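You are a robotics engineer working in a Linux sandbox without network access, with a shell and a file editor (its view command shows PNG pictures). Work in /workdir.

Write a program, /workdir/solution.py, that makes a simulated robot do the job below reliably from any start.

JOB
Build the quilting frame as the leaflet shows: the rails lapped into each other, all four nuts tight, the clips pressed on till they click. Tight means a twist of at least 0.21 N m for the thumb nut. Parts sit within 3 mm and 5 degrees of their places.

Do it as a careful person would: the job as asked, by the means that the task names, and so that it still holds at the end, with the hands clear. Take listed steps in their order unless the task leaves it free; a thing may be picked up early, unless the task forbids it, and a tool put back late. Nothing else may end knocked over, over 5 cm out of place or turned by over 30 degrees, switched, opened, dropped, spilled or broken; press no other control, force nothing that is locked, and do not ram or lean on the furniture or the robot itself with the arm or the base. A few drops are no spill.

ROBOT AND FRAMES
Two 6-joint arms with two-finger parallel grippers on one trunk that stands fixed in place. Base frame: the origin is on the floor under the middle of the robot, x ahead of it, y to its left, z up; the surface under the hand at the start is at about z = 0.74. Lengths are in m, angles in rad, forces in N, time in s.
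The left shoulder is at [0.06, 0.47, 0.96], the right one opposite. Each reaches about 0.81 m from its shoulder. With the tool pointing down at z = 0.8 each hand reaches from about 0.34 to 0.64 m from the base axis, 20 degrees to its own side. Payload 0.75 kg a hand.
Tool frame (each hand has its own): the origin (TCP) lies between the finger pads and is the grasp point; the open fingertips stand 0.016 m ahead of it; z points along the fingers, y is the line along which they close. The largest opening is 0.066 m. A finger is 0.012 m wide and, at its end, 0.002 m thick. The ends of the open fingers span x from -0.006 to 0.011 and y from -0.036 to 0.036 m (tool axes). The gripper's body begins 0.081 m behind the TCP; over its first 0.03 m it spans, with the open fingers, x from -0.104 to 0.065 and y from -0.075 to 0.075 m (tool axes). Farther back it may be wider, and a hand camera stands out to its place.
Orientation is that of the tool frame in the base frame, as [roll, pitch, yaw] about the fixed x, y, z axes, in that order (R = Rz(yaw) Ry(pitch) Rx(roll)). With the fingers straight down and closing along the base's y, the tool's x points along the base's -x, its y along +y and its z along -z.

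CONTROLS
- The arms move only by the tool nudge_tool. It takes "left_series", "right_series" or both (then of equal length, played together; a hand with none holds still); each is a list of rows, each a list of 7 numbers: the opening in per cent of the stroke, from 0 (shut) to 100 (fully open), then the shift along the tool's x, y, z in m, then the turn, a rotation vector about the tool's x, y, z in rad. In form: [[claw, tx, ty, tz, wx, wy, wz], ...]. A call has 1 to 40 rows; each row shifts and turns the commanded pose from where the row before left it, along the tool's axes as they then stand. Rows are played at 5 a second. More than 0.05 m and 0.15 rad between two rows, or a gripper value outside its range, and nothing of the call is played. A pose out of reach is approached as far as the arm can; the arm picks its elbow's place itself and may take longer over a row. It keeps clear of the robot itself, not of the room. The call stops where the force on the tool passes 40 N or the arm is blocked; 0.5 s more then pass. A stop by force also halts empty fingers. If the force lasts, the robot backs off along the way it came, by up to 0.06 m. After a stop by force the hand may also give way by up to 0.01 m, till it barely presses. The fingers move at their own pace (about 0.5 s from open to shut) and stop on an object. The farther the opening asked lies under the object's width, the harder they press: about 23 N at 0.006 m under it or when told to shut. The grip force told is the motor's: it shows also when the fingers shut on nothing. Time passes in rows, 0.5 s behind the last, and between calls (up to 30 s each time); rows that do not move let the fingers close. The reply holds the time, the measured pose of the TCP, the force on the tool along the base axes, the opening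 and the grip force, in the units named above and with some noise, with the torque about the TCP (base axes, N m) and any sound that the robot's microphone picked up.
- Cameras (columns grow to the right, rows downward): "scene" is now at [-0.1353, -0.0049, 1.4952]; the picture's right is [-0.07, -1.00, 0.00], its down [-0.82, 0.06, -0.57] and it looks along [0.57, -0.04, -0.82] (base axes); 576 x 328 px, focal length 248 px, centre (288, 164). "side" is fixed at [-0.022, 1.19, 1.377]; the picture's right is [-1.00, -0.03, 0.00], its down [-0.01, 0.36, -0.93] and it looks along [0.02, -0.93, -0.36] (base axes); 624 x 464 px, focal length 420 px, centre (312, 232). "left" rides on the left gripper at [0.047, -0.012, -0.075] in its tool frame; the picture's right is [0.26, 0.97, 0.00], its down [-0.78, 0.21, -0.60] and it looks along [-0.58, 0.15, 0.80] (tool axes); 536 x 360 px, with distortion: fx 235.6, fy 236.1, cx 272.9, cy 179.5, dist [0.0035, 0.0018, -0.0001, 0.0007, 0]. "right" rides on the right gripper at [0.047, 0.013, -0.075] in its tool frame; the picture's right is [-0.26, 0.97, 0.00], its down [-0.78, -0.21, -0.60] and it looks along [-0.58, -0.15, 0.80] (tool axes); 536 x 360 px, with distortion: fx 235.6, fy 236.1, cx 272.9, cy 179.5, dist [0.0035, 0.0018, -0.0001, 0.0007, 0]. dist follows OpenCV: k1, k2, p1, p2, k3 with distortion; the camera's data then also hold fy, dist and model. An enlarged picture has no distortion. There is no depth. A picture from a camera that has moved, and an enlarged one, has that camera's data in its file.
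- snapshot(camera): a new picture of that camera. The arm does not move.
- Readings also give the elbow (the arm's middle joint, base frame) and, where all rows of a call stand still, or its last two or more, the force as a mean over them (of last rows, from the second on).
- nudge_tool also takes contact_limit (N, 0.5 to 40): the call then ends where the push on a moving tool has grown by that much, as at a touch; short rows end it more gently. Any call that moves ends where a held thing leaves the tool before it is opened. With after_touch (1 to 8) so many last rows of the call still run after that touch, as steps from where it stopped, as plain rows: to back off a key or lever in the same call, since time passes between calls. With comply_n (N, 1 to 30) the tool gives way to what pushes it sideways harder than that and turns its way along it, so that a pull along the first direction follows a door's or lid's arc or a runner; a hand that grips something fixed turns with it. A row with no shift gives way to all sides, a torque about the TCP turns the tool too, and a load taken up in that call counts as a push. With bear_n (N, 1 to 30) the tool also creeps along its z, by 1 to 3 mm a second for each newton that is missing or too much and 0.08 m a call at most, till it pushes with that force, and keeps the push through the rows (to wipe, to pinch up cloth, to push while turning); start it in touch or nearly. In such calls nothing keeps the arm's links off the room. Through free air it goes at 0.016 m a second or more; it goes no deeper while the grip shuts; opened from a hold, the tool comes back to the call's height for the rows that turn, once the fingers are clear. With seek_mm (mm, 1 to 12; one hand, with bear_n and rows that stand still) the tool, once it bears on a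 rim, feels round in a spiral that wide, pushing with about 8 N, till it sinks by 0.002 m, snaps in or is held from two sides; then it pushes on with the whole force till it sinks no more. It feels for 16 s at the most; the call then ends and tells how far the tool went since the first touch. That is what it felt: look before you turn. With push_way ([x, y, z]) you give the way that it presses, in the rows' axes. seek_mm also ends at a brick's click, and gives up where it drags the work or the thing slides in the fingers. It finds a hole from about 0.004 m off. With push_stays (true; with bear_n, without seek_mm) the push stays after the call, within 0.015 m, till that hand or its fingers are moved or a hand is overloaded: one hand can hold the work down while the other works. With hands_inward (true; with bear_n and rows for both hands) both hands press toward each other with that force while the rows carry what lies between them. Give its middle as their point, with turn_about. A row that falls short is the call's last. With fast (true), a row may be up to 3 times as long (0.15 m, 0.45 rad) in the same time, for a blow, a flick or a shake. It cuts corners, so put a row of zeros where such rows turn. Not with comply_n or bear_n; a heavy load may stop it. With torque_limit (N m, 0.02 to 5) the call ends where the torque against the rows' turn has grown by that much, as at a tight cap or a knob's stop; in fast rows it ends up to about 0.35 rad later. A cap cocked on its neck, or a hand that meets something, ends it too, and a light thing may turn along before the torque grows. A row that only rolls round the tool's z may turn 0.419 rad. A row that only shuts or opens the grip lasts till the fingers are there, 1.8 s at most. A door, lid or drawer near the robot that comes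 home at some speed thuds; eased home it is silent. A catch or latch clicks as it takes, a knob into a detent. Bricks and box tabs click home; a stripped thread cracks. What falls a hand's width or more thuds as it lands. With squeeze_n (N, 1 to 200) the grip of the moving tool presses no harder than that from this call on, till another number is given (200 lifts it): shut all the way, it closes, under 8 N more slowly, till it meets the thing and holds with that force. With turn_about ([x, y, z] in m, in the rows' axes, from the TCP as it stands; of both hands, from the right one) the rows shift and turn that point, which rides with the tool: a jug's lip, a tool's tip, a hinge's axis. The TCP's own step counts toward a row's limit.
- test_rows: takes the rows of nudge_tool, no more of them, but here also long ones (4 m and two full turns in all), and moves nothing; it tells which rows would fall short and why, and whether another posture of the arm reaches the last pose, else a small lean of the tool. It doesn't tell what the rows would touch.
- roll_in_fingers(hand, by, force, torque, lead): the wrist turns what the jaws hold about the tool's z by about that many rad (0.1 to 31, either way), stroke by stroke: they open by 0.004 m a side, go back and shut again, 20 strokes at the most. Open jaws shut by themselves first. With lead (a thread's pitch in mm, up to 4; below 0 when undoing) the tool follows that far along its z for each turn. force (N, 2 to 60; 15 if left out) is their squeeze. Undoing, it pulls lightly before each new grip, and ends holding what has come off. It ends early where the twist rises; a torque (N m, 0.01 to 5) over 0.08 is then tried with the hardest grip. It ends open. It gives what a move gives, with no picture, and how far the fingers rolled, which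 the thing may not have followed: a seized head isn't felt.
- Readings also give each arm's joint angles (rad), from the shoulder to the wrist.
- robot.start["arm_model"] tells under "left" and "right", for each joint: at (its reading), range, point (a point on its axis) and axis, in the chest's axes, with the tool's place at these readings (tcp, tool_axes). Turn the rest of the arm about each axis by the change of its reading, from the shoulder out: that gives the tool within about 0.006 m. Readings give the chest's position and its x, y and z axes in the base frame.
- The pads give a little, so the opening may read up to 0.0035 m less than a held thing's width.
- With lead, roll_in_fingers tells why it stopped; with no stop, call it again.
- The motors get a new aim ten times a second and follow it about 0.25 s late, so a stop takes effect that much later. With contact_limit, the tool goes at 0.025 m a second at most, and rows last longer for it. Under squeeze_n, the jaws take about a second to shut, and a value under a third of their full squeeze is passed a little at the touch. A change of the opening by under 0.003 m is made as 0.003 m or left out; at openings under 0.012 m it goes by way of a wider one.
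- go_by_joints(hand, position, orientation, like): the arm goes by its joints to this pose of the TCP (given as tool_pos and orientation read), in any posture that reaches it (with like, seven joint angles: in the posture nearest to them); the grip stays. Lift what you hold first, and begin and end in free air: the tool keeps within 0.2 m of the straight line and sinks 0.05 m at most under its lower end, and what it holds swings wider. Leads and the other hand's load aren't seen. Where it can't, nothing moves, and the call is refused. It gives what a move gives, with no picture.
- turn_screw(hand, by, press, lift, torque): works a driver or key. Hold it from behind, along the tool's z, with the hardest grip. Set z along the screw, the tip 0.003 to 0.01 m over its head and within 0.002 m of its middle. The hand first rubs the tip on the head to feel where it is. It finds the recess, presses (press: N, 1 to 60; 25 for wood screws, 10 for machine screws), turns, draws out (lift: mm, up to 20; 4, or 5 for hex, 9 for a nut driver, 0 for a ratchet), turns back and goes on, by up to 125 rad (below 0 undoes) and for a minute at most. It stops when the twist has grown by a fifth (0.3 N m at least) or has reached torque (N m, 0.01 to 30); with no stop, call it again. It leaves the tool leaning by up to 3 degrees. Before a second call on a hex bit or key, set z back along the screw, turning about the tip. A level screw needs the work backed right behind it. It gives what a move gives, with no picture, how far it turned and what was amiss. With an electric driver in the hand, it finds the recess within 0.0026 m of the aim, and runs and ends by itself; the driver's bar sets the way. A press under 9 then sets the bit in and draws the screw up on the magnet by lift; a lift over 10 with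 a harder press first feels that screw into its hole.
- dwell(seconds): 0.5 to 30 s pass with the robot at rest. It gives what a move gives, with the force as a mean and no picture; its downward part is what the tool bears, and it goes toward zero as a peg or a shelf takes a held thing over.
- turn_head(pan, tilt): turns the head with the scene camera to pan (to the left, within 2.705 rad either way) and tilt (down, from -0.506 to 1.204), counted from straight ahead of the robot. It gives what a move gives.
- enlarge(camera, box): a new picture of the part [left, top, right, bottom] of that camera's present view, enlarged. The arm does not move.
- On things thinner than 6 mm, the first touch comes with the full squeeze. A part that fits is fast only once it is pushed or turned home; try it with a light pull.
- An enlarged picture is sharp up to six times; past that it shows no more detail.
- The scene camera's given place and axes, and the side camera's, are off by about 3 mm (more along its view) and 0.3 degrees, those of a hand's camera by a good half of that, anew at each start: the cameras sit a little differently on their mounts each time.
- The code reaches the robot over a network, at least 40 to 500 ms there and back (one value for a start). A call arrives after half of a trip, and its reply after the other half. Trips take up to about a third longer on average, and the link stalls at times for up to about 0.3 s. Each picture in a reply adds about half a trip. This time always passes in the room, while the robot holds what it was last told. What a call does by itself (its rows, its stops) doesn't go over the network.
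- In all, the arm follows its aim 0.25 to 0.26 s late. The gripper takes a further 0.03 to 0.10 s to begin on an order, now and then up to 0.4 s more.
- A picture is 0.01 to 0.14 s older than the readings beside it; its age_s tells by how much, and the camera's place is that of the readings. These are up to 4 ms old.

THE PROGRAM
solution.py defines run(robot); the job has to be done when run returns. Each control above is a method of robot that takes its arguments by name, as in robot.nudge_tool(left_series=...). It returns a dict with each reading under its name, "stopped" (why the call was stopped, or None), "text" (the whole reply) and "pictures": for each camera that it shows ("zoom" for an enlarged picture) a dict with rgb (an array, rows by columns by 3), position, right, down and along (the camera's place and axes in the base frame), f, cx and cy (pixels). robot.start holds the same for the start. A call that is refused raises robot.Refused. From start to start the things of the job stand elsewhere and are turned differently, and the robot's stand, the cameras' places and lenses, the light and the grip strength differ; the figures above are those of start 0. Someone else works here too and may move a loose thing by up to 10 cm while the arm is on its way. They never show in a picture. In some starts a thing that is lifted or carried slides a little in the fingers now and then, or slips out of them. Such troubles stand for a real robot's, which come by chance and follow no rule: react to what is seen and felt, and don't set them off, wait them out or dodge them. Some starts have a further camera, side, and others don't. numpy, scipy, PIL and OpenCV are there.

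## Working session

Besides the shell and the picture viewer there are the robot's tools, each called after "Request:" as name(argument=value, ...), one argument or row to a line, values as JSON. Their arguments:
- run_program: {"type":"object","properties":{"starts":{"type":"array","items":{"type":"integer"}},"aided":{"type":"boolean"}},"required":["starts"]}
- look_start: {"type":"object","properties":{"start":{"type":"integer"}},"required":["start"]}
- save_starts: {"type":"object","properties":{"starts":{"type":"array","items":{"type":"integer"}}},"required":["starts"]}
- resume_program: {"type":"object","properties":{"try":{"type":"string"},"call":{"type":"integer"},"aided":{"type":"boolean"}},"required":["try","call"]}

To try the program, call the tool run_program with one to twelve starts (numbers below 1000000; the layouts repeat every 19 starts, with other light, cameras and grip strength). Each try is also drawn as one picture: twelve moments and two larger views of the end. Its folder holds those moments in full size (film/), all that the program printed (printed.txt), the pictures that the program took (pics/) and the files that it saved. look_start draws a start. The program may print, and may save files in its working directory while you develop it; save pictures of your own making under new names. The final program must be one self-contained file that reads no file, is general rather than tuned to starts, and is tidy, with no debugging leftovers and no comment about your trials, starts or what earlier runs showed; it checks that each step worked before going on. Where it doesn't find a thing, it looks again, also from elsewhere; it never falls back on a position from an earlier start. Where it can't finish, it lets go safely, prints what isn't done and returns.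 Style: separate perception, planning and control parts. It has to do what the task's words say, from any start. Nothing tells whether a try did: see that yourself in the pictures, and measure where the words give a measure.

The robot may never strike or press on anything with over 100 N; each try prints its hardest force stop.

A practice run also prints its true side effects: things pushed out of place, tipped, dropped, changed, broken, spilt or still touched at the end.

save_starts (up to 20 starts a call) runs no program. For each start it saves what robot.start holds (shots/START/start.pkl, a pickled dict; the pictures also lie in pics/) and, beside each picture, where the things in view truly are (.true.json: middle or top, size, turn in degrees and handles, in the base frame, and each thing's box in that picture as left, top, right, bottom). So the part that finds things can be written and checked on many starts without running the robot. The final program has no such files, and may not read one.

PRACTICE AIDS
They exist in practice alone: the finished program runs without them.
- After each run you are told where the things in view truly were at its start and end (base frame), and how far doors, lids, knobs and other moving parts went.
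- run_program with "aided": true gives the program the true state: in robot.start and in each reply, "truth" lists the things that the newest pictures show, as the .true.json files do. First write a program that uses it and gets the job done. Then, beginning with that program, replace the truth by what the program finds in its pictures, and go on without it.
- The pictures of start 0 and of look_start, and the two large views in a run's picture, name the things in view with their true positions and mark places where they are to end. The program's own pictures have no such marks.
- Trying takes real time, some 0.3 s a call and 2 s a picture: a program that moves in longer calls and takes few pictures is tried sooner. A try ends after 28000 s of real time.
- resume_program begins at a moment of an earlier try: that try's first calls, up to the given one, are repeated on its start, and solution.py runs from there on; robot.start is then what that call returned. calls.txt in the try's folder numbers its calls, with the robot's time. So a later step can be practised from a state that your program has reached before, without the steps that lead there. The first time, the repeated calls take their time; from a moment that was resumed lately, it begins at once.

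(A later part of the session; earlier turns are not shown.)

```bash
cd /workdir; cat src/50_plan.py
```

```text
# ======================================================================================
# Planning
# ======================================================================================

class Seat:
    """A part's place on the base.

    Its gates are the heights above it at which the part has to fit over something.
    Put on loosely, the part stays `rise` above it; it is pressed on with up to `push` newtons.
    """

    def __init__(self, kind, at, gates, yaw=0, rise=0, push=0):
        self.kind, self.place = kind, pose(np.multiply(at, MM), rotation(Z * yaw * DEG))
        self.gates, self.entry, self.rise = np.multiply(gates, MM), gates[0] * MM, rise * MM
        self.push, self.body, self.clicked, self.twist, self.done = push, None, False, 0, False

    def perches(self):
        """The poses in which its part may have come to rest, also with one end higher than the other."""
        rises = list(dict.fromkeys([self.rise, 0, self.rise / 2, *self.gates[::-1]]))
        if self.kind.round:
            return [shifted(self.place, Z * rise) for rise in rises]
        length = size(self.kind.marks[0] - self.kind.marks[1])
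        return [shifted(self.place @ pose(axes=rotation(Y * (a - b) / length)), Z * (a + b) / 2)
                for a, b in itertools.product(rises, repeat=2)]


def leaflet():
    """The seats, step by step."""
    return [[Seat(LEG, (x, y, 20), (94, 76)) for x, y in CORNERS],
            [Seat(LONG_RAIL, (0, y, 80), (34, 16)) for y in (-75, 75)],
            [Seat(SHORT_RAIL, (x, 0, 80), (26, 16, 8), 90) for x in (-110, 110)],
            [Seat(WASHER, (x, y, 96), (18,)) for x, y in CORNERS],
            [Seat(NUT, (x, y, 101), (13,), rise=7.5) for x, y in CORNERS],
            [Seat(CLIP, (x, y, 82), (14,), yaw, rise=3, push=30)
             for x, y, yaw in ((0, 75, 0), (0, -75, 0), (110, 0, 90), (-110, 0, 90))]]


def grip_pose(point, depth, tilt, facing=0):
    """The tool's pose with a point so deep inside its pads' lowest edge, leaning with the camera underneath."""
    axes = rotation(Z * facing) @ rotation(Y * (np.pi - tilt))
    on_pads = [2.5 * MM + max(0, 5 * MM - depth) * np.clip(tilt / (25 * DEG), -1, 1), 0, 0.016 - depth]
    return pose(point - axes @ on_pads, axes)


def span(kind, hold=pose()):
    """The width of a thing between the fingers; the base is held by a stud."""
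    return 0.008 if kind is BASE else kind.extent[np.argmax(np.abs(hold[..., :3, 1]), axis=-1)]


class Grips:
    """Ways to hold a thing: the tool's poses in its axes, for each of its symmetries, and their costs.

    A spot is a point and its depth in the pads, in mm, a cost, and the thing's axis along which the fingers close.
    At places where the thing isn't yet, the symmetries are gone through in strides.
    """

    def __init__(self, symmetries, spots, tilts=(-25, -12, 0, 10, 20, 28, 35, 41, 46, 51, 56), stride=1):
        self.poses = symmetries[:, None] @ np.array([
            pose(np.multiply(point, MM), rotation(swing(Y, axis))) @ grip_pose(0 * X, depth * MM, tilt * DEG)
            for point, depth, _, axis in spots for tilt in tilts])
        self.costs, self.stride = np.repeat([spot[2] for spot in spots], len(tilts)), stride


GRIPS = {LEG: Grips(LEG.symmetries, [((0, 0, 53), 7, 0, Y)]),
         LONG_RAIL: Grips(LONG_RAIL.symmetries, [((x, 0, 9.5), 6.5, (x / 50) ** 2, Y) for x in range(-50, 51, 25)]),
         SHORT_RAIL: Grips(SHORT_RAIL.symmetries, [((x, 0, 9.5), 6.5, (x / 36) ** 2, Y) for x in range(-36, 37, 18)]),
         WASHER: Grips(WASHER.symmetries, [((0, 0, 2.5), 4, 0, Y), ((0, 0, 3), 2, 0.5, Y)]),
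         NUT: Grips(NUT.symmetries, [((0, 0, 10.5), 4.5, 0, Y)]),
         CLIP: Grips(CLIP.symmetries, [((0, 0, 11), 6, 0, Y)]),
         BASE: Grips(NUT.symmetries, [((0, 0, 55), 14, 0, Y)])}
RAIL_SPOTS = [((0, 0, 8), 5, 0, Y), ((0, 0, 8), 3, 0, Z), ((0, 0, 8), 3, 0, -Z)]
ALL_ROUND = {kind: Grips(kind.symmetries, spots, range(0, 360, 15), 18 if kind.round else 1) for kind, spots in {
    LEG: [((0, 0, 52), 6, 0, Y), ((0, 0, 30), 7, 3, Z)],
    LONG_RAIL: RAIL_SPOTS,
    SHORT_RAIL: RAIL_SPOTS,
    WASHER: [((0, 0, 2.5), 3, 0, Y)],
    NUT: [((0, 0, 9), 5, 0, Y)],
    CLIP: [((0, 0, 8.5), 5, 0, Y), ((0, -11, 13), 5, 0.5, X), ((0, 11, 13), 5, 0.5, X)]}.items()}
FINGER_ROOM = 0.014


def leaning(tools):
    return 0.4 * np.arccos(np.clip(-tools[..., 2, 2], -1, 1)) ** 2


def hand_blocks(opening):
    """Boxes that fill the hand but for its fingertips."""
    finger = [((-6, 11), (1, 8), (-10, 4)), ((-14, 17), (3, 17), (-35, -10)), ((-24, 26), (6, 32), (-70, -35))]
    return Hand.HOUSING + [Block(xs, side * np.add(ys, opening / 2 / MM), zs, DARK)
                           for xs, ys, zs in finger for side in (-1, 1)]


def hand_cloud(opening):
    """Points on the hand, and the room that each should have."""
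    tip, neck, root = np.array([[(-2, 0, 16), (7.5, 0, 16), (7.5, 3.5, 16), (-2, 3.5, 16)],
                                [(-25, 6, -46), (27, 6, -46), (24, 30, -46), (-20, 30, -46)],
                                [(-24, 8, -65), (27, 8, -65), (24, 44, -65), (-8, 44, -65)]]) * MM
    sections = [tip + share * (neck - tip) for share in (0, 0.1, 0.25, 0.42, 0.6, 0.8, 1)] + [root]
    points = on_fingers(np.vstack(sections), opening)
    for block in Hand.HOUSING:
        counts = 2 + ((block.high - block.low) / (0.022, 0.022, 1)).astype(int)
        lines = map(np.linspace, block.low, block.high, counts)
        points.append(np.stack(np.meshgrid(*lines), -1).reshape(-1, 3))
    points = np.vstack(points)
    return points, np.interp(-points[:, 2], [-0.016, 0.07], [0.004, 0.014])


def room(points, things, within=0.02):
    """How far each point is from the nearest of some things, as far as that lies within a bound."""
    free, (x, y, z) = np.full(points.shape[:-1], within), np.moveaxis(points, -1, 0).copy()
    for thing in things:
        T = thing.pose()
        solids = thing.kind.solids if thing.kind not in KIT else [thing.kind.hull]
        low, high = np.add(thing.kind.bounds(T), [[-within], [within]])
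        near = (x > low[0]) & (x < high[0]) & (y > low[1]) & (y < high[1]) & (z < high[2])
        if near.any():
            local = apply(inverse(T), points[near])
            free[near] = np.min([free[near], *(solid.distance(local) for solid in solids)], axis=0)
    return free


def apply_all(poses, points):
    return points @ np.swapaxes(poses[..., :3, :3], -1, -2) + poses[..., None, :3, 3]


class Planner:
    """Chooses hands, grips, places and paths. The lower a cost, the better; an infinite one can't be done."""

    CLEAR_HEIGHT = 0.88
    APPROACH = 0.085

    def __init__(self, scene, hands):
        self.scene, self.hands, self.failures = scene, hands, []

    def strain(self, hand, tools):
        """The cost of postures in which the arm moves inexactly."""
        kinematics = hand.kinematics
        q = kinematics.solve(tools)
        elbow, wrist = q[..., 2] - kinematics.lean, q[..., 4]
        cost = ((1 - elbow).clip(0) / 0.38) ** 3 + ((0.6 - wrist).clip(0) / 0.3) ** 2 + 0.03 * q[..., 5] ** 2
        return np.where((kinematics.slack(q) > 0.05) & (elbow > 0.4), cost, np.inf), q

    def crowding(self, tools, opening, body):
        """The cost of coming near the table or other things than the body that is handled."""
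        cloud, wanted = hand_cloud(opening)
        points = apply_all(tools, cloud)
        raised = points + Z * np.interp(wanted, [0.004, 0.008], [0.003, 0])[:, None]    # fingertips may skim a top
        others, loose = [thing for thing in self.scene.things() if thing is not body], self.scene.loose()
        firm = np.minimum(room(raised, [thing for thing in others if thing not in loose]), raised[..., 2] - TABLE)
        free = np.minimum(room(raised, [thing for thing in others if thing in loose]), firm)
        lack, jam = (1 - free / wanted).max(axis=-1).clip(0), (wanted / 4 - firm).max(axis=-1).clip(0) / MM
        shafts = np.vstack(np.linspace(STUDS, STUDS - Z * 0.08, 8))
        studs = apply_all(np.linalg.inv(tools) @ self.scene.base.pose(), shafts)
        impaled = np.min([block.distance(studs).min(axis=-1) for block in hand_blocks(opening)], axis=0) < 0.005
        return np.where(((wanted - free).max(axis=-1) > 0.011) | (jam > 3) | impaled, np.inf, 5 * lack ** 2 + 3 * jam)

    def handling(self, hand, tools, body, widths, rise, thorough=True):
        """The cost of taking or leaving a body, so wide, with the tool at these poses, with the ways in and out."""
        cost, q = self.strain(hand, tools)
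        able = np.isfinite(cost) & (tools[..., 2, 2] < -0.2)
        if not thorough or not able.any():
            return np.where(able, cost + leaning(tools), np.inf)
        tools, q, worst, widths = tools[able], q[able], cost[able], np.broadcast_to(widths, able.shape)[able]
        behind = [tools @ pose(-Z * self.APPROACH * share) for share in (0, 0.2, 0.4, 0.7, 1)]
        for other, weight in ((pose(Z * rise) @ tools, 1), (behind[2], 0.5), (behind[4], 0.3)):
            strain, posture = self.strain(hand, other)
            worst = np.maximum(worst, np.where(np.abs(posture - q).max(axis=-1) < 1, weight * strain, np.inf))
        for width in np.unique(widths):
            chosen, opening = widths == width, width + FINGER_ROOM
            upward = [self.crowding(pose(Z * lift) @ tools[chosen], opening, body).clip(0, 8) for lift in (0.025, 0.05)]
            worst[chosen] += np.max([self.crowding(T[chosen], opening, body) for T in behind] + upward, axis=0)
        for T in self.failures:
            same_place = np.linalg.norm(tools[:, :3, 3] - T[:3, 3], axis=1) < 0.025
            worst += same_place * np.exp(2 * (np.sum(tools[:, :3, :3] * T[:3, :3], axis=(1, 2)) - 3))
        cost[able], cost[~able] = worst + leaning(tools), np.inf
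        return cost

    def holds(self, body, grips, places, rise, stride=1, thorough=True):
        """For each place, hand and grip the least cost of handling the body there, and the symmetry that gives it."""
        tools, widths = places[..., None, None, :, :] @ grips.poses[::stride], span(body.kind, grips.poses[0])
        costs = np.stack([self.handling(hand, tools, body, widths, rise, thorough) for hand in self.hands], -3)
        return costs.min(axis=-2) + grips.costs / 2, costs.argmin(axis=-2)

    def rough_holds(self, body, grips, places):
        """For each of many places the costs of all holds, regardless of what is in the way."""
        costs = [self.holds(body, grips, places[k:k + 30], 0, grips.stride, thorough=False)[0]
                 for k in range(0, len(places), 30)]
        return np.vstack(costs).reshape(len(places), -1)

    def best_hold(self, body):
        """The hand and the tool's pose, in a body's axes, with which it is best reached where it is."""
        costs, symmetries = self.holds(body, GRIPS[body.kind], body.pose(), 0.05)
        hand, grip = best = np.unravel_index(np.argmin(costs), costs.shape)
        if costs[best] == np.inf:
            raise Trouble(f"the {body.kind.name} is out of reach")
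        return self.hands[hand], GRIPS[body.kind].poses[symmetries[best], grip]

    def way_out(self, hand, body):
        """Where a hand goes first with a body: straight up, or back the way it came where a rail hangs over it."""
        points = np.vstack([apply(hand.pose(), hand_cloud(hand.width)[0]), apply(body.pose(), body.kind.cloud())])
        if room(np.linspace(points + Z * 0.01, points + Z * 0.08, 8), self.scene.rails()).min() > 0:
            return shifted(hand.pose(), Z * 0.035)
        return shifted(hand.pose() @ pose(-Z * self.APPROACH), Z * 0.004)

    def nearest_hand(self, point):
        return min(self.hands, key=lambda hand: size(hand.kinematics.shoulder - point))

    def stations(self, body, aside):
        """Free places, up to so far to either side, on which a body stands firmly, and their costs."""
        kind, base, rails = body.kind, self.scene.base.pose(), self.scene.rails() * (body.kind is SHORT_RAIL)
        steps = np.arange(-20, 21)
        grid = np.meshgrid(steps * STUDS[0, 0] / 4, steps * STUDS[0, 1] / 3, 0)
        spots = apply(base, np.stack(grid, -1).reshape(-1, 3))
        spots = spots[self.scene.on_table(spots, 0.04) & (spots[:, 0] < 0.62) & (np.abs(spots[:, 1]) < aside)]
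        yaws = heading(base[:3, 0]) + np.arange(0, 1 if kind.round else 180, 15) * DEG
        places = np.array([pose(spot, rotation(Z * yaw)) for spot in spots for yaw in yaws])
        foot = np.unique(kind.cloud(0.003 + kind.extent[0] / 40) * [1, 1, 0], axis=0)
        sole = np.min([solid.distance(foot + Z * MM) for solid in kind.solids], axis=0) < 0.1 * MM
        quarters = np.all(foot[:, None, :2] * np.sign(CORNERS) > 0.12 * kind.extent[:2], axis=2)
        points = apply_all(places, foot)
        places[:, 2, 3] = self.scene.levels(points, rails, 0.008).max(axis=1)
        borne = sole & (self.scene.levels(points, rails, -0.003) > places[:, 2, 3:] - 2 * MM)
        things = [thing for thing in self.scene.things() if thing is not body]
        free = np.minimum(room(apply_all(places, foot + Z * 0.02), things),
                          room(apply_all(places, foot + Z * 0.068), self.scene.rails())).min(axis=1)
        good = (borne @ quarters).all(axis=1) & (free > 0.008) & self.scene.on_table(points, -0.03).all(axis=1)
        if not good.any():
            raise Trouble(f"there is no room to put the {kind.name} down")
        return places[good], (2.5 + 30 * (0.02 - free) + 1 - borne.sum(axis=1) / sole.sum())[good]

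    def turning_stations(self, body):
        """Stations at which a body lies in any rest, or leans so little that it tips upright, and their costs."""
        kind, random = body.kind, np.random.default_rng(len(self.failures))
        leans = {NUT: [25 * Y], CLIP: [35 * X, 38 * Y], LONG_RAIL: [42 * X], SHORT_RAIL: [42 * X]}.get(kind, [])
        attitudes = [(R, 0) for R in kind.rests]
        attitudes += [(rotation(side * lean * DEG), 1) for lean in leans for side in (-1, 1)]
        places, fees = self.stations(body, 0.6)
        fees += 1.5 * ~self.scene.on_table(places[:, :3, 3], 0.08)
        fees += 20 * (0.08 - room(places[:, :3, 3] + Z * 0.09, [self.scene.base, *self.scene.mounted(*KIT)], 0.08))
        fees += self.rough_holds(body, GRIPS[kind], places).min(axis=1)
        chosen = random.choice(np.argsort(fees)[:1 + len(fees) // 2], 200)
        spins = random.uniform(0, 2 * np.pi, 200) if kind.round else random.integers(2, size=200) * np.pi
        return (np.array([kind.resting(T[:3, 3], heading(T[:3, 0]) + spin, R)
                          for T, spin in zip(places[chosen], spins) for R, _ in attitudes]),
                np.array([fee + extra for fee in fees[chosen] for _, extra in attitudes]))

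    def route(self, body, seat, direct=False):
        """The cheapest way of a loose body to a seat, if need be by stations, where hand and grip may change.

        Gives its cost and its first stage: the hand, the tool's pose in the body's axes, and the station if any.
        """
        kind, goal, rise = body.kind, shifted(self.scene.base.pose() @ seat.place, Z * 0.004)[None], seat.entry + 0.015
        stage = self.first_stage(body, GRIPS[kind], goal, np.zeros(1), np.ones(1, bool), rise)
        if direct or stage[0] < 3.5:
            return stage
        if kind.upright(body.pose()):
            places, fees = self.stations(body, 0.33)
            fees = np.append(0, fees)
            stage = self.first_stage(body, GRIPS[kind], np.vstack([goal, places]), fees, fees == 0, rise)
            if stage[0] < 12:
                return stage
        places, fees = self.turning_stations(body)
        return min(stage, self.first_stage(body, ALL_ROUND[kind], places, fees, kind.upright(places), 0.04), key=first)

    def candidates(self, seat):
        """The loose parts that suit a seat: first any that lie in the way on the base, then the easiest."""
        def rank(body):
            return room(body.middle()[None], [self.scene.base], 0.04)[0] > 0.035, self.route(body, seat, True)[0]

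        return sorted(self.scene.loose(seat.kind), key=rank)

    def ease(self, seat):
        return -min([self.route(body, seat, True)[0] for body in self.scene.loose(seat.kind)], default=0)

    def first_stage(self, body, grips, places, fees, goals, rise):
        """Finds the cheapest chain of up to three places that ends at a goal; each is checked only when chosen."""
        start, symmetries = self.holds(body, grips, body.pose(), 0.04)
        costs, checked = self.rough_holds(body, grips, places), np.zeros(len(places), bool)
        while True:
            onward = [np.where(goals, fees, np.inf)]
            for _ in range(2):
                by_hold = (costs + onward[-1][:, None]).min(axis=0)
                onward.append(fees + np.where(goals, 0, (costs + by_hold).min(axis=1)))
            chain = []
            while len(chain) < 3 and not goals[chain].any():
                taking = costs[chain[-1]] if chain else start.ravel()
                chain.append(np.argmin((taking + costs).min(axis=1) + onward[2 - len(chain)]))
            totals = start + costs[chain[0]].reshape(start.shape) + onward[2][chain[0]]
            if checked[chain].all() or totals.min() == np.inf:
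                hand, grip = best = np.unravel_index(np.argmin(totals), totals.shape)
                station = places[chain[0]] if fees[chain[0]] else None
                return totals[best], self.hands[hand], grips.poses[symmetries[best], grip], station
            for k in chain:
                costs[k] = self.holds(body, grips, places[k], rise if goals[k] else 0.04, grips.stride)[0].ravel()
            checked[chain] = True

    def placing(self, hand, body, places, rise, fees=0):
        """The best of some places for a held body, turned as suits the arm."""
        poses, hold = np.reshape(places, (-1, 1, 4, 4)) @ body.kind.symmetries, inverse(body.local())
        costs = np.reshape(fees, (-1, 1)) + np.vstack([
            self.handling(hand, pose(Z * 0.004) @ poses[k:k + 30] @ hold, body, span(body.kind, hold), rise)
            for k in range(0, len(poses), 30)])
        if not np.isfinite(costs).any():
            raise Trouble(f"the {body.kind.name} can't be put down as it is held")
        return poses[np.unravel_index(np.argmin(costs), costs.shape)]

    def stroke(self, nut):
        """The hand and the tool's poses, in a nut's axes, for the best clockwise stroke."""
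        grips, best = GRIPS[NUT], (-np.inf, None, None)
        spins = np.array([pose(axes=rotation(-Z * angle * DEG)) for angle in np.arange(0, 360, 7.5)])
        for hand, grip in itertools.product(self.hands, grips.poses[0]):
            tools = nut.pose() @ spins @ grip
            costs, q = self.handling(hand, tools, nut, span(NUT), 0.01) + leaning(tools), hand.kinematics.solve(tools)
            costs[np.abs(q - np.roll(q, 1, 0)).max(axis=1) > 0.5] = np.inf
            for begin, count in itertools.product(np.flatnonzero(np.isfinite(costs)), (5, 7, 9, 13, 17, 25)):
                arc = (begin + np.arange(count)) % len(spins)
                best = max(best, (1.5 * np.log(count) - costs[arc].max(), hand, spins[arc] @ grip), key=first)
        if best[1] is None:
            raise Trouble("no hand can turn the nut")
        return best[1:]

    def remoteness(self, places):
        """The cost of building with the base at these poses: small parts come from the right, rails from the left."""
        def stretch(hand, points, lean=0.0):
            reach = np.linalg.norm((points - hand.kinematics.shoulder)[..., :2], axis=-1)
            return ((reach - lean - 0.49).clip(0) / 0.055) ** 3

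        studs = apply_all(places, STUDS)
        middles, ways = (studs + np.roll(studs, 1, -2)) / 2, unit(studs - np.roll(studs, 1, -2))
        (left_clip, left_rail), (right_clip, right_rail) = [
            [np.minimum(stretch(hand, middles + lean * ways), stretch(hand, middles - lean * ways))
             for lean in (0.11, 0.15)]
            for hand in self.hands]
        return np.sum(2 * stretch(self.hands[1], studs, 0.14) + np.minimum(right_clip, left_clip + 4)
                      + np.minimum(left_rail, right_rail + 2), axis=-1)

    def work_place(self, first_heading):
        """A place in better reach to which the base can be slid, turned but little from how it first stood; or None."""
        T = self.scene.base.pose()
        grid = np.meshgrid(np.arange(-0.2, 0.04, 0.008), np.arange(-0.1, 0.1, 0.008), np.arange(-24, 25, 3) * DEG)
        steps = np.vstack([np.zeros(3), np.stack(grid, -1).reshape(-1, 3)])

        def slid(share, chosen):
            places = np.tile(T, (len(chosen), 1, 1))
            places[:, :3, :3] = Rotation.from_rotvec(share * steps[chosen] * Z).as_matrix() @ T[:3, :3]
            places[:, :2, 3] += share * steps[chosen, :2]
            return places

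        ends = slid(1, np.arange(len(steps)))
        overhang = (max(self.scene.table[0, 0] + 0.015, 0.255) - apply_all(ends, STUDS)[..., 0]).clip(0)
        turn = wrap(heading(T[:3, 0]) + steps[:, 2] - first_heading)
        costs = self.remoteness(ends) + np.sum((overhang / 0.018) ** 3, axis=1)
        costs += 8 * np.linalg.norm(steps * [1, 1, 0.2], axis=1)
        for clip in self.scene.loose(CLIP):     # the fingers' rack needs room beside it
            rack = apply(clip.pose(), np.linspace(-0.075 * Y, 0.075 * Y, 7))
            gaps = np.linalg.norm((apply_all(ends, STUDS)[:, :, None] - rack)[..., :2], axis=-1).min(axis=(1, 2))
            costs += ((0.055 - gaps).clip(0) / 0.01) ** 2
        better = np.flatnonzero((costs < costs[0] - 3) & (np.abs(turn) < 23 * DEG))
        things = self.scene.trays + self.scene.loose() + [self.scene.easel, self.scene.platform]
        rim = np.unique(BASE.cloud(0.02) * [1, 1, 0], axis=0)
        rim = rim[(np.abs(rim[:, :2]) > BASE.extent[:2] / 2 - MM).any(axis=1)] + Z * 0.004
        present = room(apply(T, rim), things).min()
        for share in np.linspace(1, 0.1, 10):
            free = room(apply_all(slid(share, better), rim), things).min(axis=1)
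            better = better[free > min(0.01, present - 2 * MM + 0.02 * share)]
        return ends[better[np.argmin(costs[better])]] if len(better) else None

    def stud_holds(self, goal):
        """For each hand the tool's pose, in the base's axes, at one of the two nearest studs."""
        base, grips = self.scene.base, GRIPS[BASE]
        near = sorted(STUDS * [1, 1, 0], key=lambda stud: apply(base.pose(), stud)[0])[:2]
        near.sort(key=lambda stud: -apply(base.pose(), stud)[1])
        chosen = []
        for hand, stud, other in zip(self.hands, near, near[::-1]):
            holds = pose(stud) @ grips.poses
            costs = sum(self.handling(hand, tools, base, span(BASE), 0.07) + self.crowding(tools, 0.05, None)
                        + leaning(tools) for tools in (base.pose() @ holds, goal @ holds))
            inward = (apply_all(holds, hand_cloud(0.05)[0]) - stud) @ unit(other - stud)
            costs[inward.max(axis=-1) > size(other - stud) / 2 - 0.008] = np.inf
            if not np.isfinite(costs).any():
                raise Trouble("the base's studs can't be gripped")
            chosen.append(holds[np.unravel_index(np.argmin(costs), costs.shape)])
        return chosen

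    def lookout(self, hand):
        """The pose in which an idle hand waits, with its camera on the work."""
        side = np.sign(hand.kinematics.shoulder[1])
        return grip_pose(np.array([0.43, 0.55 * side, 1.0]), 0, 55 * DEG, -83 * DEG * side)

    def vantages(self, hand, target, distance=0.31):
        """Poses of the tool from which its camera sees a point, each from another side."""
        outward, found = heading(target - hand.kinematics.shoulder), []
        for facing, tilt in np.array([(0, -10), (40, 10), (-40, 0), (0, 20), (70, -20), (-70, -20)]) * DEG:
            T = grip_pose(target, 0, tilt, outward + facing)
            T = shifted(T, target - apply(T @ hand.mount, Z * distance))
            if self.strain(hand, T)[0] < 1:
                found.append(T)
        return found

    def path(self, hand, start, goal, load=None):
        """Postures from start to goal, with the shoulder raised as far as hand and load need to clear everything."""
        cloud = hand_cloud(0.066)[0]
        cloud = cloud if load is None else np.vstack([cloud, apply(load.local(), load.kind.cloud(0.03))])
        shares = np.linspace(0, 1, 25)
        postures, lifts = start + shares[:, None] * (goal - start), np.zeros(len(shares))
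        for k, q in enumerate(postures):
            while lifts[k] < 0.7:
                points = apply(hand.kinematics.forward(q - lifts[k] * np.eye(6)[1]), cloud)
                easel = room(points, [self.scene.easel] if self.scene.easel else [], 0.03).min()
                if points[:, 2].min() > self.CLEAR_HEIGHT and easel > 0.02:
                    break
                lifts[k] += 0.02
        postures[:, 1] -= ndimage.uniform_filter1d(ndimage.maximum_filter1d(lifts, 5), 5)
        postures = np.vstack([start, postures, goal])
        steps = np.linalg.norm(np.diff(postures, axis=0) * [1, 1.2, 0.7, 0.45, 0.45, 0.45], axis=1)
        lengths = np.append(0, np.cumsum(steps))
        eased = (1 - np.cos(np.linspace(0, np.pi, 4 + int(lengths[-1] / 0.05))[1:])) / 2
        return np.transpose([np.interp(eased * lengths[-1], lengths, joint) for joint in postures.T])
```

```bash
cd /workdir; cat src/60_arm.py; cat tools/first.py; cat tools/off.py; cat dev/drops.py; cat tmp/fing.py
```

```text
# ======================================================================================
# Control
# ======================================================================================

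class Arm:
    """Moves one hand, making up for the sag and the friction of its joints."""

    STROKE = 0.066

    def __init__(self, robot, hand):
        self.robot, self.hand, self.name, self.kinematics = robot, hand, hand.name, hand.kinematics
        self.aim, self.lead, self.trim = hand.q, np.zeros(6), np.zeros(6)
        self.command, self.opening, self.reply = self.kinematics.forward(hand.q), self.STROKE, robot.start
        self.clicked = False

    def read(self, reply):
        self.reply = reply
        self.hand.read(reply)
        self.clicked |= bool(re.search("heard:.*(snap|click)", reply["text"]))

    def empty(self):
        return self.hand.width < 0.004

    def felt(self, reading):
        return np.array(self.reply[f"{self.name}_{reading}"])

    def lag(self, q):
        """By how much the command has to lead a posture, given which way each joint moved last."""
        weight = 0.03 * size((self.kinematics.forward(q)[:3, 3] - self.kinematics.shoulder)[:2])
        friction = np.array([0.0025, min(weight, 0.017), 0.006, 0.002, 0.002, 0.002])
        return np.array([0, 0.002 - weight, -0.013, 0, 0, 0]) + self.lead * friction + self.trim

    def affirm(self):
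        """Gives the robot the commanded pose outright, as the errors of rows add up."""
        with contextlib.suppress(self.robot.Refused):
            self.hand.read(self.robot.go_by_joints(
                hand=self.name, position=self.command[:3, 3].tolist(), like=self.felt("joint angles").tolist(),
                orientation=Rotation.from_matrix(self.command[:3, :3]).as_euler("xyz").tolist()))

    def restart(self):
        """Commands the pose that the hand has, so that it presses on nothing."""
        self.aim, self.trim = self.hand.q, np.zeros(6)
        self.command = self.kinematics.forward(self.aim + self.lag(self.aim))
        self.affirm()

    def rows(self, poses):
        """The rows that command these poses."""
        rows = []
        for T in poses:
            step, start = difference(T, self.command), self.command
            count = 1 + int(max(size(step[:3]) / 0.048, size(step[3:]) / 0.145))
            for k in range(count):
                between = moved(start, step * (k + 1) / count)
                row = difference(inverse(self.command) @ between, pose())
                rows.append([100 * self.opening / self.STROKE, *row.tolist()])
                self.command = between
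        return rows

    def leading(self, postures):
        """The poses to command for the arm to pass through these postures."""
        poses = []
        for q in postures:
            lead, self.lead = self.lead, np.clip(self.lead + (q - self.aim) / 0.001, -1, 1)
            if not poses and np.abs(self.lead - lead)[1:3].max() > 1:
                poses.append(self.kinematics.forward(self.aim + self.lag(self.aim)))
            poses.append(self.kinematics.forward(q + self.lag(q)))
            self.aim = q
        return poses

    def straight(self, T, step):
        """The postures on the straight way to a true pose."""
        start = self.kinematics.forward(self.aim)
        way = difference(self.kinematics.forward(self.hand.posture(T)), start)
        count = 1 + int(max(size(way[:3]) / step, size(way[3:]) / 0.12))
        return [self.kinematics.solve(moved(start, way * (k + 1) / count)) for k in range(count)]

    def follow(self, postures, **options):
        if self.kinematics.slack(np.array(postures)).min() < min(-0.09, self.kinematics.slack(self.aim) - 0.05):
            raise Trouble("the way leads past a joint's end")
        return play({self: self.rows(self.leading(postures))}, **options)

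    def line(self, T, step=0.006):
        return self.follow(self.straight(T, step))

    def expect(self, arrived):
        if not arrived:
            raise Trouble("the arm was stopped: " + self.reply["stopped"])

    def settle(self, T, points, tolerance, tries=8):
        """Brings points of the tool to where they lie with the tool at T; gives the greatest miss."""
        for k in range(tries + 1):
            miss = np.linalg.norm((apply(T, points) - apply(self.hand.pose(), points)) * [1, 1, 0.5], axis=-1).max()
            if k == tries or miss < tolerance * (1 + 0.1 * k):
                return miss
            self.aim, self.trim = self.hand.q, self.trim + 0.5 * (self.aim - self.hand.q)
            if np.abs(self.trim).max() > 0.03:
                self.restart()
            self.expect(self.line(T))

    def seek(self):
        """Feels round for the way down."""
        down = (-self.hand.pose()[2, :3]).tolist()
        if play({self: self.rows([self.command] * 2)}, bear_n=6, seek_mm=6, push_way=down):
            self.restart()

    def press(self, T, force):
        """Presses straight down ever harder, keeping the tool over a pose, up to a force or a click; then lets up."""
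        idle = self.felt("force")
        for _ in range(30):
            step = 0.6 * difference(T, self.hand.pose())
            if self.clicked or self.felt("force")[2] > force or step[2] > 0.003:
                break
            step[:3] = *(step[:3] + 0.25 * MM * (self.felt("force") - idle))[:2], -0.0025
            if not play({self: self.rows([moved(self.command, step)])}):
                break
        self.restart()

    def twist(self, point):
        """The torque on the tool about the upright through a point."""
        return (self.felt("torque") + np.cross(self.hand.pose()[:3, 3] - point, self.felt("force")))[2]

    def grip(self, opening):
        self.opening = opening
        play({self: self.rows([self.command] * 2)})
        return self.hand.width


def play(series, **options):
    """Plays the rows of one arm or both; tells whether all were played."""
    length = max(map(len, series.values()))
    series = {arm: [[rows[0][0], 0, 0, 0, 0, 0, 0]] * (length - len(rows)) + rows for arm, rows in series.items()}
    for k in range(0, length, 40):
        reply = first(list(series)).robot.nudge_tool(
            **{arm.name + "_series": rows[k:k + 40] for arm, rows in series.items()}, **options)
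        for arm in series:
            arm.read(reply)
        if reply["stopped"]:
            for arm in series:
                arm.restart()
            return False
    return True
"""first overview of a run, from its pictures"""
import sys,pickle; sys.path.insert(0,'/workdir/tools')
from off import *
START=pickle.load(open('/workdir/shots/0/start.pkl','rb'))
def first_views(run,belief=None):
    fs=sorted(glob.glob(f'/workdir/runs/{run}/pics/*_zoom.json'),key=lambda f:int(f.split('/')[-1].split('_')[0]))[:6]
    head=Head(belief or Belief()); vs=[]
    for f in fs: p=pic(f); head.read_picture(p); vs.append(View(p,head,[]))
    return vs
RUNS=[d.split('/')[-1] for d in sorted(glob.glob('/workdir/runs/0[23][0-9]_start*')) if d.split('/')[-1][:3] in('029','031','032','033','034') or d.split('/')[-1][:3]>'034']
"""offline helpers: pictures by call number, checkpoints"""
import sys,json,glob; sys.path.insert(0,'/workdir/dev')
from dbg import *
from core import *
np.set_printoptions(precision=2,suppress=True,linewidth=200)
def pics(run):
    d=f'/workdir/runs/{run}'; calls=[l.split() for l in open(d+'/calls.txt')]
    fs=sorted(glob.glob(d+'/pics/*.json'),key=lambda f:int(f.split('/')[-1].split('_')[0]))
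    fs=[f for f in fs if not f.split('/')[-1].startswith('000_')]
    cs=[int(c[0]) for c in calls if c[3] in('snapshot','enlarge')]
    assert len(fs)==len(cs),(len(fs),len(cs))
    return dict(zip(cs,fs))
def pic(f):
    p=json.load(open(f)); p['rgb']=cv2.imread(f[:-4]+'png')[...,::-1].copy(); return p
def cp(run,n): return loads(open(f'/workdir/runs/{run}/cp/{n}.pkl','rb').read())
def view(B,p,name):
    o=B.cameras.head if name=='scene' else B.cameras.hands[name]; o.read_picture(p); return View(p,o,list(B.cameras.hands.values()))
def ortho(v,T,xs,ys,z,res=0.1):
    g=np.stack(np.meshgrid(np.arange(*xs,res),np.arange(*ys,res),[z]),-1)[:,:,0]*MM
    im=cv2.remap(v.rgb,v.project(apply(T,g)).astype(np.float32),None,cv2.INTER_CUBIC)
    for x in range(int(xs[0]),int(xs[1])): c=int((x-xs[0])/res); im[:14 if x%5==0 else 6,c]=255; x%5==0 and cv2.putText(im,str(x),(c-8,26),0,.35,(255,255,255))
    for y in range(int(ys[0]),int(ys[1])): im[int((y-ys[0])/res),:14 if y%5==0 else 6]=255
    return im
"""practice: let parts fall on purpose to exercise the recovery; only one nut is tightened"""
from tracer import *
import tracer
def body(B,R):
    n=int(os.getcwd().split('start')[-1]); rng=np.random.default_rng(n)
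    todo=[[LEG,NUT],[NUT,CLIP],[LEG,CLIP],[WASHER,CLIP],[SHORT_RAIL,NUT],[LEG,LONG_RAIL]][n%6]
    pick=Builder.pick
    def p(s,b,hand,hold):
        pick(s,b,hand,hold)
        if b.kind in todo:
            todo.remove(b.kind); big=b.kind.extent[0]>.1
            Ts=[turned(shifted(hand.pose(),Z*rng.uniform(.03,.06)),hand.pose()[:3,:3]@[rng.normal(0,.2 if big else .5),rng.normal(0,.1 if big or b.kind is LEG else .9),0]) for _ in range(40)]
            Ts=[T for T in Ts if s.planner.strain(hand,T)[0]<2 and np.abs(hand.kinematics.solve(T)-hand.q).max()<1.6 and s.planner.crowding(T[None],.066,b)[0]<.1]
            if Ts: s.move(max(Ts[:3],key=lambda T:size(difference(T,hand.pose())[3:])))
            tracer.say('DROP',nm(b)); s.arm.grip(.06); s.arm.grip(0); s.expect(True)
    Builder.pick=p
    tighten=Builder.tighten; count=[0]
    def t(s,seat):
        if not count[0]: tighten(s,seat); count[0]=1
    Builder.tighten=t
    B.persist(B.get_bearings); B.persist(B.bring_base_near,heading(B.base.pose()[:3,0])); bad=[]; B.work_place=B.base.pose()
    for step in B.steps:
        for seat in sorted(step,key=B.planner.ease):
            t0=R.t
            for a in range(5):
                try:
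                    if a or B.held: B.recover()
                    B.fill(seat); break
                except B.troubles as e:
                    tracer.say('CAUGHT',e)
                    if R.t-t0>350: break
            if not seat.done:
                bad.append(nm(seat))
                if seat.kind in (LEG,LONG_RAIL,SHORT_RAIL) or len(bad)>1: B.give_up(); print('GAVE UP',bad); return
                with contextlib.suppress(Trouble): B.recover()
                break
    B.park(); print('BUILT',bad); tracer.say('BUILT',bad)
import sys; sys.path.insert(0,'/workdir/tools')
from off import *
import re
def finger_fit(B,v,hand,wide):
    if wide: B.scene.belief.reset(hand.mount_index,doubt(2,0.25)); v.locate(); fit_view(B.scene.belief,v,[],(),True)
    o=Outline(v,[],(),True); e=Edges(o); e.scan(8); f,s=e.nearest(0*e.noise,3*e.noise)
    return np.mean((abs(f)<3*e.noise)&(s>.25))
for d in sorted(glob.glob(f'/workdir/runs/03[24]_*')):
    run=d.split('/')[-1]; P=pics(run); n=[int(l.split()[0]) for l in open(d+'/trace.txt') if '== fill' in l]; B=cp(run,n[min(6,len(n)-1)]); out=run[9:]
    for h in('left','right'):
        H=B.cameras.hands[h]; x0=B.scene.belief.save(); m=B.scene.belief.x[H.mount_index].copy(); R=[]
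        for k in [k for k in P if P[k].endswith(h+'.json')][:4]:
            B.scene.belief.restore(x0); H.width=0.0659; v=view(B,pic(P[k]),h); a=finger_fit(B,v,H,False); b=finger_fit(B,v,H,True)
            R.append([a,b,*B.scene.belief.x[H.mount_index][:3]*1e3])
        B.scene.belief.restore(x0); R=np.array(R); md=np.median(R,0)
        out+=' | %s run %.2f own %.2f min %.2f  %5.1f%5.1f%5.1f  d%5.1f%5.1f%5.1f ptp %.1f'%(h[0],md[0],md[1],R[:,1].min(),*md[2:],*(m[:3]*1e3-md[2:]),np.ptp(R[:,2:],axis=0).max())
    print(out)
```

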